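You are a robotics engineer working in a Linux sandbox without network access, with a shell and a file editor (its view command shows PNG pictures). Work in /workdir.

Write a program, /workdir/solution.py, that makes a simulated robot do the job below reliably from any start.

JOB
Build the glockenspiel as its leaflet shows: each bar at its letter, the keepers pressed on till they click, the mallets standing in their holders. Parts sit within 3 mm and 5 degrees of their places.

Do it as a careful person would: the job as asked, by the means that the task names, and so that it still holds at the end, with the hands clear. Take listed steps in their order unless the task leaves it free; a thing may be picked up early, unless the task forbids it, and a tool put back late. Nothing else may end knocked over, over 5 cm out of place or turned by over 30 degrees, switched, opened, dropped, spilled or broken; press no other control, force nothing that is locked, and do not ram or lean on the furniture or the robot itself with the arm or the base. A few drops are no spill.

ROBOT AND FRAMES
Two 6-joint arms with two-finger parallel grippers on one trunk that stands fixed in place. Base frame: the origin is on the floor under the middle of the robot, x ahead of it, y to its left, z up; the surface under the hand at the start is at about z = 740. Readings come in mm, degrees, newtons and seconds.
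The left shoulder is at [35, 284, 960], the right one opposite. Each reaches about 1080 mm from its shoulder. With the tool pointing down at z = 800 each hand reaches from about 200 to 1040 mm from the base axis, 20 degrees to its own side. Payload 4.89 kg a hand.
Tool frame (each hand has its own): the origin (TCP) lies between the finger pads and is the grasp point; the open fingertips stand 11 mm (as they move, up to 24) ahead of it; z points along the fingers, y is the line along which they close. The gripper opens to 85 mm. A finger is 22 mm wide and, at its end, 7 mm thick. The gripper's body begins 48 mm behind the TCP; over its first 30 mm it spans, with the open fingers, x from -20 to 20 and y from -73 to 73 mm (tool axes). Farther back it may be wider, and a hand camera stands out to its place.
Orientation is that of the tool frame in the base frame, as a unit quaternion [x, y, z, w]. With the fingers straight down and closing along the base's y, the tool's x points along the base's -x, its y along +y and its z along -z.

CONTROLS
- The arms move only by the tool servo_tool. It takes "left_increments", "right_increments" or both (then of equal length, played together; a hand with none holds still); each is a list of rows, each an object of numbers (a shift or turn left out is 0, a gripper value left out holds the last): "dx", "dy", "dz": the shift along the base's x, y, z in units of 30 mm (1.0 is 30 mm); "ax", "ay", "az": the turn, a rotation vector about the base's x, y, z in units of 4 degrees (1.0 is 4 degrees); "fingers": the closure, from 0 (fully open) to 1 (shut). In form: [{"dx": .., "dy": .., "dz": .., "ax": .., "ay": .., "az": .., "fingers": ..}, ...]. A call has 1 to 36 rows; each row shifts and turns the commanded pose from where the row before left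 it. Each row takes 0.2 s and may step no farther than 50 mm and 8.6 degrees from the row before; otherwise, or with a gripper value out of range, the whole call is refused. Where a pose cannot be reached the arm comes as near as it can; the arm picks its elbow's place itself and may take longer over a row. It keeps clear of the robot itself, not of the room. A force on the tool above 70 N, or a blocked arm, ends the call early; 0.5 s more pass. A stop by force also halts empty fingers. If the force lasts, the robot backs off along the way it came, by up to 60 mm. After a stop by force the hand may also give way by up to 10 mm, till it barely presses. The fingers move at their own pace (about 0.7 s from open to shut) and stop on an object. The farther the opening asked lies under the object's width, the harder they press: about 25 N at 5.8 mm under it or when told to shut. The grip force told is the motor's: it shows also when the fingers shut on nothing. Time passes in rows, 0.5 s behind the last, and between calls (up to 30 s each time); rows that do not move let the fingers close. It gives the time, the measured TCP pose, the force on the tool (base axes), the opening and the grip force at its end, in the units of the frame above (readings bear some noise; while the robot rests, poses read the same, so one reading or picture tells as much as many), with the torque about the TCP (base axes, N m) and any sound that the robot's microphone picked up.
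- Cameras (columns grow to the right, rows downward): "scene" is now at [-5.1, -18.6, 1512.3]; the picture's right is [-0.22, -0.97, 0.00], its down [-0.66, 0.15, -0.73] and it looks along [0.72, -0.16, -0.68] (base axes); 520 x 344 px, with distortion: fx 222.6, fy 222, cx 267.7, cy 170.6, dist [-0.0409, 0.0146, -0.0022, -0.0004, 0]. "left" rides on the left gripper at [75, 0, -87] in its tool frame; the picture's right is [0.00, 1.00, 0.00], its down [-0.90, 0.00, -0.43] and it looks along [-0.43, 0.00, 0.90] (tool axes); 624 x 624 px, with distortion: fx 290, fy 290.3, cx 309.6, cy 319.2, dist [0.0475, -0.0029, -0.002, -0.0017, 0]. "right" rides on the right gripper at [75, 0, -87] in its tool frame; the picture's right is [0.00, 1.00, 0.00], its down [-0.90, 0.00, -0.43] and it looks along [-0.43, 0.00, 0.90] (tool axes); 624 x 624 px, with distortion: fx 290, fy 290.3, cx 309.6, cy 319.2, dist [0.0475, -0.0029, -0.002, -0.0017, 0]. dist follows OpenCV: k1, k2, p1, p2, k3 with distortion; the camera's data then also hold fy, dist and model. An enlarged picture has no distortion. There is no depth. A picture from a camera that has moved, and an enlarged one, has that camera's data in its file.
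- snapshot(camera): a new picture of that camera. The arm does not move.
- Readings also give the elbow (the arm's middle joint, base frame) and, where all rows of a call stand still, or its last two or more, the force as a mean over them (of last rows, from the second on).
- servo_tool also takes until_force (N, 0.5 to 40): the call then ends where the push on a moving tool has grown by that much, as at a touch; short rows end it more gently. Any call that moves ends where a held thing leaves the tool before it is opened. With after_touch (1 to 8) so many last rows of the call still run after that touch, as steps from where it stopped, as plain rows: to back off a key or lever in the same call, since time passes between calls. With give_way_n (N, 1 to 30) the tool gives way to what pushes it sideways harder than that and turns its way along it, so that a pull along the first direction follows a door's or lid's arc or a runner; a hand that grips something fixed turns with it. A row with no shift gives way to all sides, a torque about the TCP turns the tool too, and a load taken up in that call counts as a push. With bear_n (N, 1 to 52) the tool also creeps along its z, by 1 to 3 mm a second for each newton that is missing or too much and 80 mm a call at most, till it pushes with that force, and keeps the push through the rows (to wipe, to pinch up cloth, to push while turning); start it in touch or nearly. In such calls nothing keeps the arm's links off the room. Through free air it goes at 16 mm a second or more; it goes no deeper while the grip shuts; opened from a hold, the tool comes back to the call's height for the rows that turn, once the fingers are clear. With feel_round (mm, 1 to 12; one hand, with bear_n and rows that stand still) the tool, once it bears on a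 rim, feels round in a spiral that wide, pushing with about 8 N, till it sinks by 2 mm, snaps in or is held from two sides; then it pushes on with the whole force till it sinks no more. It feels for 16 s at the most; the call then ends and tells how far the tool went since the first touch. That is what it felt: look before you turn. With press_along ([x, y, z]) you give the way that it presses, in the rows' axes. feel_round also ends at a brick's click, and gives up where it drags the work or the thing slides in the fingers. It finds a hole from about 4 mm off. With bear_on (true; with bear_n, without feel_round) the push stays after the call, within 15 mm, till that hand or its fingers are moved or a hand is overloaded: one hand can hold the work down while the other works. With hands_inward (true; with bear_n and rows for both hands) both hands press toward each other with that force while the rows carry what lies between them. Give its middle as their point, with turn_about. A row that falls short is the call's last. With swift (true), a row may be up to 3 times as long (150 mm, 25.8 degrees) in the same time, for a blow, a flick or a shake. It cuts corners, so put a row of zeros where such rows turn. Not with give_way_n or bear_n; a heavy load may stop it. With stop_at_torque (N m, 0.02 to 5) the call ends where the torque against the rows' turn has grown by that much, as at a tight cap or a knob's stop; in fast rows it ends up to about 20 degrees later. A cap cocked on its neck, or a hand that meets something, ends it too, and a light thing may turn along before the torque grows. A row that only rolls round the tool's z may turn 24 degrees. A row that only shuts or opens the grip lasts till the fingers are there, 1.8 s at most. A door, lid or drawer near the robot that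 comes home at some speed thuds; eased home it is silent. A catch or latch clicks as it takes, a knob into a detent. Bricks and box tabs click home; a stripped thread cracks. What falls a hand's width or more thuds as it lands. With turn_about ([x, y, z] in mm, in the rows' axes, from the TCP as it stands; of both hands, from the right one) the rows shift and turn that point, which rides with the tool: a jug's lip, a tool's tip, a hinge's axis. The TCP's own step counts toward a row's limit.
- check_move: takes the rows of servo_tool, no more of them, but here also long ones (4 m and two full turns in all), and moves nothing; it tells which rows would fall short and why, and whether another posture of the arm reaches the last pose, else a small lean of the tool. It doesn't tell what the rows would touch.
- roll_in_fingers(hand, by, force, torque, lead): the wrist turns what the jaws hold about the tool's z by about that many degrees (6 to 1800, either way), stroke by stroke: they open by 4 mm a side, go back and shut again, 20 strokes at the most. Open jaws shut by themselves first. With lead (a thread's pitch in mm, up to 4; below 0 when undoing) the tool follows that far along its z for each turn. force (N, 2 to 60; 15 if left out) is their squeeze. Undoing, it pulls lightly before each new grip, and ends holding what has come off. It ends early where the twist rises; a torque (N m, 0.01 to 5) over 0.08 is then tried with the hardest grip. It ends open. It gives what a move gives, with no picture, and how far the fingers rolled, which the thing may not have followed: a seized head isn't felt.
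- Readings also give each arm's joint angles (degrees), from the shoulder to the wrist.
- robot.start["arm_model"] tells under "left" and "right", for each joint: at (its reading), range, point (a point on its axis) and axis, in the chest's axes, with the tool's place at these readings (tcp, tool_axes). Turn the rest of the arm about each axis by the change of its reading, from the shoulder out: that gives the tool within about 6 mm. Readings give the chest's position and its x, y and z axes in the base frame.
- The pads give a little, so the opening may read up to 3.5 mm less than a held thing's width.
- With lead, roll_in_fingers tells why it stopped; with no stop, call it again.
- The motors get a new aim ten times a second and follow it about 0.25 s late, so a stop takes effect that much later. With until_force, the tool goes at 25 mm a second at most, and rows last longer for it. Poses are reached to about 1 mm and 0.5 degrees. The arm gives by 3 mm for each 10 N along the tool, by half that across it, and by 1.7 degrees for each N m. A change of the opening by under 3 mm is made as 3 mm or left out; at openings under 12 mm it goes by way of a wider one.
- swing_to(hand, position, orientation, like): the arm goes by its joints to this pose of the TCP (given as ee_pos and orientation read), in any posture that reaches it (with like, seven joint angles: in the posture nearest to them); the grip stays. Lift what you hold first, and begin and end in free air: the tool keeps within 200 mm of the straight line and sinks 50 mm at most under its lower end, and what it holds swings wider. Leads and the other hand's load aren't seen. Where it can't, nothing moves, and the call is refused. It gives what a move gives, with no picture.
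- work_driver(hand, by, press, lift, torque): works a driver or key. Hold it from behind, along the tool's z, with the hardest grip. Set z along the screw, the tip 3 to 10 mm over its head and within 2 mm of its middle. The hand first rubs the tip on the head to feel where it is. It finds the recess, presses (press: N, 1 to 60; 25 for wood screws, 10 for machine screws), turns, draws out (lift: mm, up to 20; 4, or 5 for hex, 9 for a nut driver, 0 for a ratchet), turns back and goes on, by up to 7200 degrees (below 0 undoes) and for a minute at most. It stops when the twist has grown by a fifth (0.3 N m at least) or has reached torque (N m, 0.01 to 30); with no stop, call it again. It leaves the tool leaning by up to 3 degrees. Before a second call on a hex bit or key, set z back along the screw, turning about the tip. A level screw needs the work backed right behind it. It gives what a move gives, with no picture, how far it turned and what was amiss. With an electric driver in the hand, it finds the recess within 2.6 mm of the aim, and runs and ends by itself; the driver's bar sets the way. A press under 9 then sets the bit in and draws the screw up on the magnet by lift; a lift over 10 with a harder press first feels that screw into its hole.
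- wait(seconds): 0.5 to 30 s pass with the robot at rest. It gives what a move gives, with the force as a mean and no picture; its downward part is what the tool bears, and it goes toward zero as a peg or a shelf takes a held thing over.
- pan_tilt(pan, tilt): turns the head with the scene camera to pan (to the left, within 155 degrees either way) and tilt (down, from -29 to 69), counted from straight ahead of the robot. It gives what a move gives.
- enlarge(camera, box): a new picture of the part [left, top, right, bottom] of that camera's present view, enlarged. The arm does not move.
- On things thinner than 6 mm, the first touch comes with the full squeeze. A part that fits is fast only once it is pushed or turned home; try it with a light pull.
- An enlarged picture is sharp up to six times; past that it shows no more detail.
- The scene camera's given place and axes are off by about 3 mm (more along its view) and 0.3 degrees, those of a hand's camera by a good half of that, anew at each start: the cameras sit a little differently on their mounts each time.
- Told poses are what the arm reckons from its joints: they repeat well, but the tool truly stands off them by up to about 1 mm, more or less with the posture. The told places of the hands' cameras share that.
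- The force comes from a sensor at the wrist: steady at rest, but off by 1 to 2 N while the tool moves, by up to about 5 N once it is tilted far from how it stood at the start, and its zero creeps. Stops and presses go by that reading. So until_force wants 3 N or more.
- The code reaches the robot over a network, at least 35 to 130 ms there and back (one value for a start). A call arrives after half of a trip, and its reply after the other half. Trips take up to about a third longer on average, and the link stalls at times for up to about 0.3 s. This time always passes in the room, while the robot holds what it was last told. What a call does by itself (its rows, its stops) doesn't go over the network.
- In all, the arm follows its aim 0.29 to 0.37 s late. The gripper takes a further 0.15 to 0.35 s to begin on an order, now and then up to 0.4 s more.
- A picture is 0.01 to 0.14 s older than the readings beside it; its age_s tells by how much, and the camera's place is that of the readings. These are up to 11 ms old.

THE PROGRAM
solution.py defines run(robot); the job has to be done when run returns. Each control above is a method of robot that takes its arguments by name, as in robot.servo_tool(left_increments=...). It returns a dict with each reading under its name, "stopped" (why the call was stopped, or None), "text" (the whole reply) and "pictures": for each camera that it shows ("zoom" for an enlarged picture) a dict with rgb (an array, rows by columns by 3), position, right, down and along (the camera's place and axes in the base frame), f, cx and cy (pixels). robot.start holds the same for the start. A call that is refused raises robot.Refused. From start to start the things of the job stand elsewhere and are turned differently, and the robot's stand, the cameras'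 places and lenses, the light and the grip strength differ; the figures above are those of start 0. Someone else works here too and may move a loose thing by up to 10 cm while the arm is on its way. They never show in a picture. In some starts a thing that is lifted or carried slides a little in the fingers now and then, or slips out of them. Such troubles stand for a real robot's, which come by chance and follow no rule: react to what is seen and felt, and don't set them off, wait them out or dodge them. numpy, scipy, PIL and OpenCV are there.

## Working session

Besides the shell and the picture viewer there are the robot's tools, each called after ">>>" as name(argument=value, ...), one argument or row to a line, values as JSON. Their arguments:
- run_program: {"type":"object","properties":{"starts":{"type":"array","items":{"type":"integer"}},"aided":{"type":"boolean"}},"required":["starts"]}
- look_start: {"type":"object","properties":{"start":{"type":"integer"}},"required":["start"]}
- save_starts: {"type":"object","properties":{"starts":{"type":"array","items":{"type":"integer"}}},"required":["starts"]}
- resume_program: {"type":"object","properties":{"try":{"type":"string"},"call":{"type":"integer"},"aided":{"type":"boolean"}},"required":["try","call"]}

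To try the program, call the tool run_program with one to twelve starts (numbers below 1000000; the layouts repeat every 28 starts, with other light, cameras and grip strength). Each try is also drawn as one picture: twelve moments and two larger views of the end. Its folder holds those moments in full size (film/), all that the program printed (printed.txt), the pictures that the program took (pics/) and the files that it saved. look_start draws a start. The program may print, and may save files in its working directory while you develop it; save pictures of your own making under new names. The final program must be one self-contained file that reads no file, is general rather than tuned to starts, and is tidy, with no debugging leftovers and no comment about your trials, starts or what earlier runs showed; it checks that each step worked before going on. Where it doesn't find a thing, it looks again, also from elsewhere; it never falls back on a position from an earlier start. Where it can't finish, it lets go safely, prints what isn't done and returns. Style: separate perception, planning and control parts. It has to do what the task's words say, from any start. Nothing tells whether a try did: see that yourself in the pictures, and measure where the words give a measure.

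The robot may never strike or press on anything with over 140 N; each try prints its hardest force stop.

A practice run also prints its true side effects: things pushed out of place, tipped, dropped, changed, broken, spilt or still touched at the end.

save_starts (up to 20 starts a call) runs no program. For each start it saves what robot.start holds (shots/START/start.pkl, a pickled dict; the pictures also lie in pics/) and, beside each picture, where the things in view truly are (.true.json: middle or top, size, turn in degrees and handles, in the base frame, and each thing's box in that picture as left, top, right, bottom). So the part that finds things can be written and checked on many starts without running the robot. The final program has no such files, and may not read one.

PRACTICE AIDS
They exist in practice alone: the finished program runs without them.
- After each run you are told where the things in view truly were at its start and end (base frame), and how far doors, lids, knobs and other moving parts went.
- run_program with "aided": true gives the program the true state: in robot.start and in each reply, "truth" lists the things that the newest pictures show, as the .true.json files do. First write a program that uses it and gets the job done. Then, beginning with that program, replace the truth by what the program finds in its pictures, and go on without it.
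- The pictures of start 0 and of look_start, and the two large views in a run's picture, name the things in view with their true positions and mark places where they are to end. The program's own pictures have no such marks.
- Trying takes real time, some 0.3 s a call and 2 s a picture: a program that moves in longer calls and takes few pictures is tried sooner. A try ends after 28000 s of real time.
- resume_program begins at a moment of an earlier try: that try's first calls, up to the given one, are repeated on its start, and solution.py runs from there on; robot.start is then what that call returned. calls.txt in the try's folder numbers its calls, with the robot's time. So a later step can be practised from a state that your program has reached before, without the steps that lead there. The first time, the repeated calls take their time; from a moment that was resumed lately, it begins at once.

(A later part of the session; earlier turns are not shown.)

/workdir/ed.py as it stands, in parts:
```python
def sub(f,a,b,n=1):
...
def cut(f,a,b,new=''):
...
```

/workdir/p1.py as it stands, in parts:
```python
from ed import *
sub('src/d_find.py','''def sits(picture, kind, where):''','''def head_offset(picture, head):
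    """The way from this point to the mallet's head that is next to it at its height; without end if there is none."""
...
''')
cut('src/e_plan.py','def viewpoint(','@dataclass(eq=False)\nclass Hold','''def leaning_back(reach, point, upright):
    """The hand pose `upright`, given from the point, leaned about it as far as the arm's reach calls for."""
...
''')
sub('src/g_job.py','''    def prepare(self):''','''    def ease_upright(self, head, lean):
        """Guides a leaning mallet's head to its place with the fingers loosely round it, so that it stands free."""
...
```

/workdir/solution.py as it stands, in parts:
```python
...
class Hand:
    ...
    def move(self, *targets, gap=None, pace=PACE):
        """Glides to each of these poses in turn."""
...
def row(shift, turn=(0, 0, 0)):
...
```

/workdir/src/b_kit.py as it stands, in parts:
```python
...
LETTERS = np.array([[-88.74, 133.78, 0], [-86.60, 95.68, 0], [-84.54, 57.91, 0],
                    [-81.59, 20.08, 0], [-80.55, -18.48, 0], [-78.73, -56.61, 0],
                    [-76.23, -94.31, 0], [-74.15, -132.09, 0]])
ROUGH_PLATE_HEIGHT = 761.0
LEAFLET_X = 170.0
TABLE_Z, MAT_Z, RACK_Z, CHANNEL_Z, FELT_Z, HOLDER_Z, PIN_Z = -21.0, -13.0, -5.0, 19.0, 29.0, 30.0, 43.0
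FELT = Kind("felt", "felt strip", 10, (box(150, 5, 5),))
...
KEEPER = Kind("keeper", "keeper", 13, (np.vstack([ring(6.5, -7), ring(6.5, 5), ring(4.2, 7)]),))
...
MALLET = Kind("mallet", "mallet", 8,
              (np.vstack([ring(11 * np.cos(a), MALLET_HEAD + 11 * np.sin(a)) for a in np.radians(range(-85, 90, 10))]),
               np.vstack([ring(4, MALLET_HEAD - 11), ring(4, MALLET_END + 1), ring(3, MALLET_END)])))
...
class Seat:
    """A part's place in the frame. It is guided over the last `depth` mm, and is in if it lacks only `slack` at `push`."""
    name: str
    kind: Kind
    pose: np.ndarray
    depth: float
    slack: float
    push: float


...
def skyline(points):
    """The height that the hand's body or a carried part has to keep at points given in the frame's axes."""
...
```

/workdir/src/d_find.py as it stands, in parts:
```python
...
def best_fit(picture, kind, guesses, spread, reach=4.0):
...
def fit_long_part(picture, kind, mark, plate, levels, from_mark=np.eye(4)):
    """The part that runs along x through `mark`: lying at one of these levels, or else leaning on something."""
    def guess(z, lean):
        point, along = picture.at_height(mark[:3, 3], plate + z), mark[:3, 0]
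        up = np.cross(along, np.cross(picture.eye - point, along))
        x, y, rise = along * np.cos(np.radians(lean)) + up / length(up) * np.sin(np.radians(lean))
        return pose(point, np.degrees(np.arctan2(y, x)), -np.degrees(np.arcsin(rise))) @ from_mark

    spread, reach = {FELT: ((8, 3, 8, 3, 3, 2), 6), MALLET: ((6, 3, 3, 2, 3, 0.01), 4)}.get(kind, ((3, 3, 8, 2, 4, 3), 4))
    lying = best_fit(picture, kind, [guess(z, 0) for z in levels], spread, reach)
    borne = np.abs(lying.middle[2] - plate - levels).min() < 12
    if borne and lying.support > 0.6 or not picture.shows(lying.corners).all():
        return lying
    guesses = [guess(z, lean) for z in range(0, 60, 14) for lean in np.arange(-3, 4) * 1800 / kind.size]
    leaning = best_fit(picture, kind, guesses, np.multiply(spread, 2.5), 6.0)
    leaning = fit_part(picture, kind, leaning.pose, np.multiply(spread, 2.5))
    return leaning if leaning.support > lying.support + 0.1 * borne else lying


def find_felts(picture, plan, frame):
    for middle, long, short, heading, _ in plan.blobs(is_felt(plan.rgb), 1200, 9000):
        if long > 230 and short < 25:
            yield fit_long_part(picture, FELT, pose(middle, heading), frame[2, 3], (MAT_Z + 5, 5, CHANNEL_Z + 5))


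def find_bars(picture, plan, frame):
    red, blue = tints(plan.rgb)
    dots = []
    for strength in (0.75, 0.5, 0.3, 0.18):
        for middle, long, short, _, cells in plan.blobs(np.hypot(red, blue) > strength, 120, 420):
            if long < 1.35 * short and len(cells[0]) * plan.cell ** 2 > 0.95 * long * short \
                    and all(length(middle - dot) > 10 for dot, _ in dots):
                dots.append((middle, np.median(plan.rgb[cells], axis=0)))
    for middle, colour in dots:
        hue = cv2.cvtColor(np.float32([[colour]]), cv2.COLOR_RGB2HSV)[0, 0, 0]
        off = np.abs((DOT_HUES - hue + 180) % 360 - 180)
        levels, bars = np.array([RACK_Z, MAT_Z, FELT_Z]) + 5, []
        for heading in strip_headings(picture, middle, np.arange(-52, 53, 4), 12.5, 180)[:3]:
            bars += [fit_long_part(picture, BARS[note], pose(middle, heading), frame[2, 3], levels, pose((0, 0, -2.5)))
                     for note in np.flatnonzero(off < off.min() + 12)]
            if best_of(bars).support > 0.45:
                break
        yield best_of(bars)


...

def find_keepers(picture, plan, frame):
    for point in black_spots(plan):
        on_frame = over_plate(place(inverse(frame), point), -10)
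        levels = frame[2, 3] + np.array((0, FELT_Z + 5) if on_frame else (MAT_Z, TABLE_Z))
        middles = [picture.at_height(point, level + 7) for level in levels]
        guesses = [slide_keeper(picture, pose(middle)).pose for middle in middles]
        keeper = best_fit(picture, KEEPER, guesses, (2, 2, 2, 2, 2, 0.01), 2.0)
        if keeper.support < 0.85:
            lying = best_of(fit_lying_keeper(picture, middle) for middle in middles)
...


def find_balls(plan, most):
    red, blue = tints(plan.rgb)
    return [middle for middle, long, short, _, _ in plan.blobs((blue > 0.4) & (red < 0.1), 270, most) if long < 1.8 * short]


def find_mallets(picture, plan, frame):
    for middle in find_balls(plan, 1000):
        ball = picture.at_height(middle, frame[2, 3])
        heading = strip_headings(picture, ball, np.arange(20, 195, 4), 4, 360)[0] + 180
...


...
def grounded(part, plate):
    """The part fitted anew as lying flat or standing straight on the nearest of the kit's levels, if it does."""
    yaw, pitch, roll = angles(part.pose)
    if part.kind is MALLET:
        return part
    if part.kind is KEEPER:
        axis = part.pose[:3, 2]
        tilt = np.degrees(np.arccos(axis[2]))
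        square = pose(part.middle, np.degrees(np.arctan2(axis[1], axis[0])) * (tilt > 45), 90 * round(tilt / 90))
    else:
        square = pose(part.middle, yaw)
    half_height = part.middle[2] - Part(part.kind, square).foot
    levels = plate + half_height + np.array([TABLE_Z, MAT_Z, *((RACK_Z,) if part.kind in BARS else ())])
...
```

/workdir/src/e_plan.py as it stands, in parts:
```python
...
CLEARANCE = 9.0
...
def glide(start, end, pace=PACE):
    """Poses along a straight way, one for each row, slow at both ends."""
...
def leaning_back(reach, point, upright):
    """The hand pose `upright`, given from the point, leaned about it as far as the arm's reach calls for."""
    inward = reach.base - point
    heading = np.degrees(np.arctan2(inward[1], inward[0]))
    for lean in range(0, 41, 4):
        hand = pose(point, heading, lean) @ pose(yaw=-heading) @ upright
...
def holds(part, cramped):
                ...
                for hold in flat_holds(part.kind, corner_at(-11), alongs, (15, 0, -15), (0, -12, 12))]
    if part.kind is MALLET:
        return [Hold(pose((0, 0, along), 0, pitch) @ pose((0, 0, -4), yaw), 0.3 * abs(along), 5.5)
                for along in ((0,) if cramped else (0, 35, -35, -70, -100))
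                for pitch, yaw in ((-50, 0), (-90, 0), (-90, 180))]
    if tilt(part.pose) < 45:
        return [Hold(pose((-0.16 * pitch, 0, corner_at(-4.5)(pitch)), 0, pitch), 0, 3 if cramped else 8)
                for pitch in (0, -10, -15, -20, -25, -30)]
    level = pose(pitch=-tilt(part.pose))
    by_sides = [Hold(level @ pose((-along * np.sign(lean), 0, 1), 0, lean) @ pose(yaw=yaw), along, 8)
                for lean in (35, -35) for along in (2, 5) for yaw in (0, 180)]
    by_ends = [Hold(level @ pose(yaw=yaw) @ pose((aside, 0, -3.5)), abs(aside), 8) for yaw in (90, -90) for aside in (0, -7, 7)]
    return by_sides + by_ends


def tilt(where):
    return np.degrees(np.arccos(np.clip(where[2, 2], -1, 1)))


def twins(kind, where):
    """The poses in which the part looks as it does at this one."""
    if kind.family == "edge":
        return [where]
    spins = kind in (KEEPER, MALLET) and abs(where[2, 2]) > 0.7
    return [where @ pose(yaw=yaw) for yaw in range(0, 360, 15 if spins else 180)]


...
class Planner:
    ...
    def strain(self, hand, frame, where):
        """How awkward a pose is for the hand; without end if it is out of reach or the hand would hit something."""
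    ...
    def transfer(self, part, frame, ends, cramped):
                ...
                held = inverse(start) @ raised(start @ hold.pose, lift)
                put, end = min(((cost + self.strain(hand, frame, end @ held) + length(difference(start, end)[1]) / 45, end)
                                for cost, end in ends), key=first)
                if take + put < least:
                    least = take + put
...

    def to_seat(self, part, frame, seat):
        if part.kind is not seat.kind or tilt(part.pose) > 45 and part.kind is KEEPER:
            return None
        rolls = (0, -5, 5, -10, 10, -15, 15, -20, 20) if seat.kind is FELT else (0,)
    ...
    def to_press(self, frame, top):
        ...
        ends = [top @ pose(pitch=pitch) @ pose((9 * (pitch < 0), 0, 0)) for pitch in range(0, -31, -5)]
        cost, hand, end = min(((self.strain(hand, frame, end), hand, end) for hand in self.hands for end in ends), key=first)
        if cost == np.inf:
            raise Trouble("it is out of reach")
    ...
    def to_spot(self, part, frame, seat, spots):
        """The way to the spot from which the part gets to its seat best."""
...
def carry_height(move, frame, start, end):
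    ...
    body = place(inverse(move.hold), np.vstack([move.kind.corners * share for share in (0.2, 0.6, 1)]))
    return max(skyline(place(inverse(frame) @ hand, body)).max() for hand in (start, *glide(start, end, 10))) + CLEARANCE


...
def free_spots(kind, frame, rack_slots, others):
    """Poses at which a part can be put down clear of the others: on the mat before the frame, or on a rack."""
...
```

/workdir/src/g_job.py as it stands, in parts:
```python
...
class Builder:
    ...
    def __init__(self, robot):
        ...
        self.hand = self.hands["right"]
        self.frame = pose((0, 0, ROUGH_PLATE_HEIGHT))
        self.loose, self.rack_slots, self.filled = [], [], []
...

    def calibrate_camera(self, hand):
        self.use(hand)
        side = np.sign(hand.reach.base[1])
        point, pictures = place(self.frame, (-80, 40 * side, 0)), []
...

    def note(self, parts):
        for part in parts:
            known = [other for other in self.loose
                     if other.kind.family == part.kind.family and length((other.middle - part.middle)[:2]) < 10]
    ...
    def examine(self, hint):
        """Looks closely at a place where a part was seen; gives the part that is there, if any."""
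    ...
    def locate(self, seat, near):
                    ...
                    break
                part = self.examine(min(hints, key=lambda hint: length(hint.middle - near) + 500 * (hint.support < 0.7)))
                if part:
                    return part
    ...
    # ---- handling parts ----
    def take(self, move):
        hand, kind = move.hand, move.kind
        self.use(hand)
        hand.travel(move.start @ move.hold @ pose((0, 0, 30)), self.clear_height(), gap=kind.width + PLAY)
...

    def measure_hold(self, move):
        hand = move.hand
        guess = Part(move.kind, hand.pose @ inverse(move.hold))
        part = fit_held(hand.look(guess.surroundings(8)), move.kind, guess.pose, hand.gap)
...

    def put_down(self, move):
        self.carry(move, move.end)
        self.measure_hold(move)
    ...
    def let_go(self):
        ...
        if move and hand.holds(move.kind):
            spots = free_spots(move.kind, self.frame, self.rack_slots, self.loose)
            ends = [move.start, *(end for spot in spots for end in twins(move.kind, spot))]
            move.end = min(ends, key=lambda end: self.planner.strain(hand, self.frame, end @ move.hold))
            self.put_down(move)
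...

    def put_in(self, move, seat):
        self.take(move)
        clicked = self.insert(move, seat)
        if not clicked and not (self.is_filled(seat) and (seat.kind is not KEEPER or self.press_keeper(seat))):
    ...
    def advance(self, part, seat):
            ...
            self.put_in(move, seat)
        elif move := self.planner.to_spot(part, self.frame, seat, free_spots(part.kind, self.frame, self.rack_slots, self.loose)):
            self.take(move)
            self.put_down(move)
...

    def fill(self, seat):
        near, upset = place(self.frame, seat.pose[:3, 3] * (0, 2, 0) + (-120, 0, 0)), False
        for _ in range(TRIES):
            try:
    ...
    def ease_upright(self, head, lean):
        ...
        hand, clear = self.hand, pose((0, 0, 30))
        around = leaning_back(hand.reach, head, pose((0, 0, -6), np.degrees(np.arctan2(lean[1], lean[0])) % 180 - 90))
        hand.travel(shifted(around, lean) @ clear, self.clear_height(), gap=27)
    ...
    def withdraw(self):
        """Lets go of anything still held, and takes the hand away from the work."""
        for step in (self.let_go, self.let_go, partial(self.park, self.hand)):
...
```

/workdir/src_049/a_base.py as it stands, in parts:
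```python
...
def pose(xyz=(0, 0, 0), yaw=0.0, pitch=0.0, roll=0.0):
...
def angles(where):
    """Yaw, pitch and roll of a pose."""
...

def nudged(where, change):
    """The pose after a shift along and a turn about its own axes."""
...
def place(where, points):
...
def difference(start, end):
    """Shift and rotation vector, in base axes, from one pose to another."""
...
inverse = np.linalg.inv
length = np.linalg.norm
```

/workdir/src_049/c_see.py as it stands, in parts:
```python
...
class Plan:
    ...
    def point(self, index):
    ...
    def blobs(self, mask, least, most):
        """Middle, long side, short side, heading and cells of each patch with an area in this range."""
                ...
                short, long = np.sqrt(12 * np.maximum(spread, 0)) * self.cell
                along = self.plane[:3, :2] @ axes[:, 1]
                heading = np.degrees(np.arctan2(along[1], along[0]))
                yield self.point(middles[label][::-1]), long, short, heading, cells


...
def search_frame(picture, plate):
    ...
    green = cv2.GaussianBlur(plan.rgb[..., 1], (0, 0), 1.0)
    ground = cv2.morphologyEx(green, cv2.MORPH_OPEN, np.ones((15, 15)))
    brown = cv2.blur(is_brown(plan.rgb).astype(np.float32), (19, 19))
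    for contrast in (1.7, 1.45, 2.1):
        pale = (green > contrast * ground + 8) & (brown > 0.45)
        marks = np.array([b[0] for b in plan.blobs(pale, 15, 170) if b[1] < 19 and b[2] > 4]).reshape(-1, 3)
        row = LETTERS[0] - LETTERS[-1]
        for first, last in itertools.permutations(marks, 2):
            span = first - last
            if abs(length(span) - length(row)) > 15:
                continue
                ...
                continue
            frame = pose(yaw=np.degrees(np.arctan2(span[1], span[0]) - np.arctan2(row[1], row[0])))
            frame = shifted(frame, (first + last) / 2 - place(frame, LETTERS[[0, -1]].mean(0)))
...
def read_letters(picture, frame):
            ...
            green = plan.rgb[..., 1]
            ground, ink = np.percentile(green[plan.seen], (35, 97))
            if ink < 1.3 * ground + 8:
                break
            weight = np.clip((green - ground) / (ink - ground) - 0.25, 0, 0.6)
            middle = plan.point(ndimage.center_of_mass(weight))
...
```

```bash
cd /workdir && python3 - <<'E'
from ed import *
sub('src/b_kit.py','''    """A part's place in the frame. It is guided over the last `depth` mm, and is in if it lacks only `slack` at `push`."""''',
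'''    """A part's place in the frame.

    The part is guided over the last `depth` mm, and is in if under the force `push` it lacks at most `slack` mm.
    """''')
sub('src/b_kit.py','ROUGH_PLATE_HEIGHT = 761.0\n','ROUGH_TABLE_HEIGHT = 740.0\n')
sub('src/g_job.py','pose((0, 0, ROUGH_PLATE_HEIGHT))','pose((0, 0, ROUGH_TABLE_HEIGHT - TABLE_Z))')
sub('src/d_find.py','''    spread, reach = {FELT: ((8, 3, 8, 3, 3, 2), 6), MALLET: ((6, 3, 3, 2, 3, 0.01), 4)}.get(kind, ((3, 3, 8, 2, 4, 3), 4))
    lying = best_fit(picture, kind, [guess(z, 0) for z in levels], spread, reach)
''','''    spread = {FELT: (8, 3, 8, 3, 3, 2), MALLET: (6, 3, 3, 2, 3, 0.01)}.get(kind, (3, 3, 8, 2, 4, 3))
    lying = best_fit(picture, kind, [guess(z, 0) for z in levels], spread, 6.0 if kind is FELT else 4.0)
''')
sub('src/d_find.py','''    return [middle for middle, long, short, _, _ in plan.blobs((blue > 0.4) & (red < 0.1), 270, most) if long < 1.8 * short]
''','''    patches = plan.blobs((blue > 0.4) & (red < 0.1), 270, most)
    return [middle for middle, long, short, _, _ in patches if long < 1.8 * short]
''')
sub('src/d_find.py','''    yaw, pitch, roll = angles(part.pose)
    if part.kind is MALLET:
        return part
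    if part.kind is KEEPER:
        axis = part.pose[:3, 2]
        tilt = np.degrees(np.arccos(axis[2]))
        square = pose(part.middle, np.degrees(np.arctan2(axis[1], axis[0])) * (tilt > 45), 90 * round(tilt / 90))
    else:
        square = pose(part.middle, yaw)
''','''    if part.kind is MALLET:
        return part
    if part.kind is KEEPER:
        quarter_turns = round(tilt(part.pose) / 90)
        square = pose(part.middle, bearing(part.pose[:3, 2]) if quarter_turns else 0, 90 * quarter_turns)
    else:
        square = pose(part.middle, angles(part.pose)[0])
''')
cut('src/e_plan.py','def tilt(where):','def twins')
sub('src/a_base.py','def nudged(','''def tilt(where):
    """The angle between a pose's z axis and the upright."""
    return np.degrees(np.arccos(np.clip(where[2, 2], -1, 1)))


def bearing(vector):
    """The yaw at which a vector points."""
    return np.degrees(np.arctan2(vector[1], vector[0]))


def nudged(''')
sub('src/c_see.py','''                along = self.plane[:3, :2] @ axes[:, 1]
                heading = np.degrees(np.arctan2(along[1], along[0]))
                yield self.point(middles[label][::-1]), long, short, heading, cells
''','''                yield self.point(middles[label][::-1]), long, short, bearing(self.plane[:3, :2] @ axes[:, 1]), cells
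''')
sub('src/c_see.py','pose(yaw=np.degrees(np.arctan2(span[1], span[0]) - np.arctan2(row[1], row[0])))','pose(yaw=bearing(span) - bearing(line))')
sub('src/c_see.py','row = LETTERS[0] - LETTERS[-1]','line = LETTERS[0] - LETTERS[-1]')
sub('src/c_see.py','length(span) - length(row)','length(span) - length(line)')
sub('src/c_see.py','''    ground = cv2.morphologyEx(green''','''    background = cv2.morphologyEx(green''')
sub('src/c_see.py','contrast * ground + 8','contrast * background + 8')
sub('src/c_see.py','ground, ink = np','background, ink = np')
sub('src/c_see.py','1.3 * ground + 8','1.3 * background + 8')
sub('src/c_see.py','(green - ground) / (ink - ground)','(green - background) / (ink - background)')
sub('src/d_find.py','''        x, y, rise = along * np.cos(np.radians(lean)) + up / length(up) * np.sin(np.radians(lean))
        return pose(point, np.degrees(np.arctan2(y, x)), -np.degrees(np.arcsin(rise))) @ from_mark
''','''        axis = along * np.cos(np.radians(lean)) + up / length(up) * np.sin(np.radians(lean))
        return pose(point, bearing(axis), -np.degrees(np.arcsin(axis[2]))) @ from_mark
''')
sub('src/e_plan.py','''    inward = reach.base - point
    heading = np.degrees(np.arctan2(inward[1], inward[0]))
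''','''    heading = bearing(reach.base - point)
''')
sub('src/g_job.py','np.degrees(np.arctan2(lean[1], lean[0])) % 180','bearing(lean) % 180')
sub('src/e_plan.py','''abs(aside), 8) for yaw in (90, -90) for aside in (0, -7, 7)]''','''abs(aside), 8)
               for yaw in (90, -90) for aside in (0, -7, 7)]''')
sub('src/e_plan.py','''                put, end = min(((cost + self.strain(hand, frame, end @ held) + length(difference(start, end)[1]) / 45, end)
                                for cost, end in ends), key=first)
''','''                puts = [(cost + self.strain(hand, frame, end @ held) + length(difference(start, end)[1]) / 45, end)
                        for cost, end in ends]
                put, end = min(puts, key=first)
''')
sub('src/e_plan.py','''        cost, hand, end = min(((self.strain(hand, frame, end), hand, end) for hand in self.hands for end in ends), key=first)
''','''        choices = [(self.strain(hand, frame, end), hand, end) for hand in self.hands for end in ends]
        cost, hand, end = min(choices, key=first)
''')
sub('src/e_plan.py','''    return max(skyline(place(inverse(frame) @ hand, body)).max() for hand in (start, *glide(start, end, 10))) + CLEARANCE
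''','''    way = [start, *glide(start, end, 10)]
    return max(skyline(place(inverse(frame) @ hand, body)).max() for hand in way) + CLEARANCE
''')
sub('src/g_job.py','''                part = self.examine(min(hints, key=lambda hint: length(hint.middle - near) + 500 * (hint.support < 0.7)))
''','''                part = self.examine(min(hints, key=lambda hint: (hint.support < 0.7, length(hint.middle - near))))
''')
sub('src/g_job.py','''        elif move := self.planner.to_spot(part, self.frame, seat, free_spots(part.kind, self.frame, self.rack_slots, self.loose)):
''','''        elif move := self.planner.to_spot(part, self.frame, seat, self.spots(part.kind)):
''')
sub('src/g_job.py','''            spots = free_spots(move.kind, self.frame, self.rack_slots, self.loose)
            ends = [move.start, *(end for spot in spots for end in twins(move.kind, spot))]
''','''            ends = [move.start, *(end for spot in self.spots(move.kind) for end in twins(move.kind, spot))]
''')
sub('src/g_job.py','''    def put_down(self, move):
''','''    def spots(self, kind):
        return free_spots(kind, self.frame, self.rack_slots, self.loose)

    def put_down(self, move):
        """Sets the held part down at the end of its transfer, by touch."""
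''')
sub('src/g_job.py','''    def note(self, parts):
''','''    def note(self, parts):
        """Adds these to the loose parts, in place of poorer sightings of the same ones."""
''')
sub('src/g_job.py','''    def take(self, move):
''','''    def take(self, move):
        """Looks at the part once more from close by, grips it and lifts it a little."""
''')
sub('src/g_job.py','''    def measure_hold(self, move):
''','''    def measure_hold(self, move):
        """Sees how the part now sits in the fingers."""
''')
sub('src/g_job.py','''    def put_in(self, move, seat):
''','''    def put_in(self, move, seat):
        """Takes the part and seats it; a click or a look has to bear that out."""
''')
sub('src/g_job.py','''    def fill(self, seat):
''','''    def fill(self, seat):
        """Works at the seat till its part is in; after trouble, the frame and the part are sought anew."""
''')
sub('src/g_job.py','''    def calibrate_camera(self, hand):
''','''    def calibrate_camera(self, hand):
        """Looks at the letters from several sides, for the camera's mounting, its colours and the frame's height."""
''')
sub('src/g_job.py','''"""Lets go of anything still held, and takes the hand away from the work."""''','''"""Puts down anything still held, or failing that lets go of it, and takes the hand away from the work."""''')
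sub('src/e_plan.py','''    def to_seat(self, part, frame, seat):
''','''    def to_seat(self, part, frame, seat):
        """The way straight into the seat, or None."""
''')
sub('src/d_find.py','def find_felts(picture, plan, frame):\n','def find_felts(picture, plan, frame):\n    """A felt shows as a long red strip."""\n')
sub('src/d_find.py','def find_bars(picture, plan, frame):\n','def find_bars(picture, plan, frame):\n    """A bar is found by its round dot, and told from the others by the dot\'s colour and by its length."""\n')
sub('src/d_find.py','def find_keepers(picture, plan, frame):\n','def find_keepers(picture, plan, frame):\n    """A keeper shows as a black spot; it may stand or lie."""\n')
sub('src/d_find.py','def find_balls(plan, most):\n','def find_balls(plan, most):\n    """The middles of round blue patches of up to this area."""\n')
sub('src/d_find.py','def find_mallets(picture, plan, frame):\n','def find_mallets(picture, plan, frame):\n    """A mallet is found by its head and the shaft that runs from it."""\n')
E
python3 mk.py && python3 lint.py; grep -n "arctan2" solution.py; grep -n "    def \|^def \|^class " solution.py | wc -l
```

```text
1589 lines
50:    return np.degrees(np.arctan2(vector[1], vector[0]))
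775:        heading = np.arctan2(wrist[1], wrist[0]) - np.arcsin(np.clip(self.offset / length(wrist[:2]), -1, 1))
173
```

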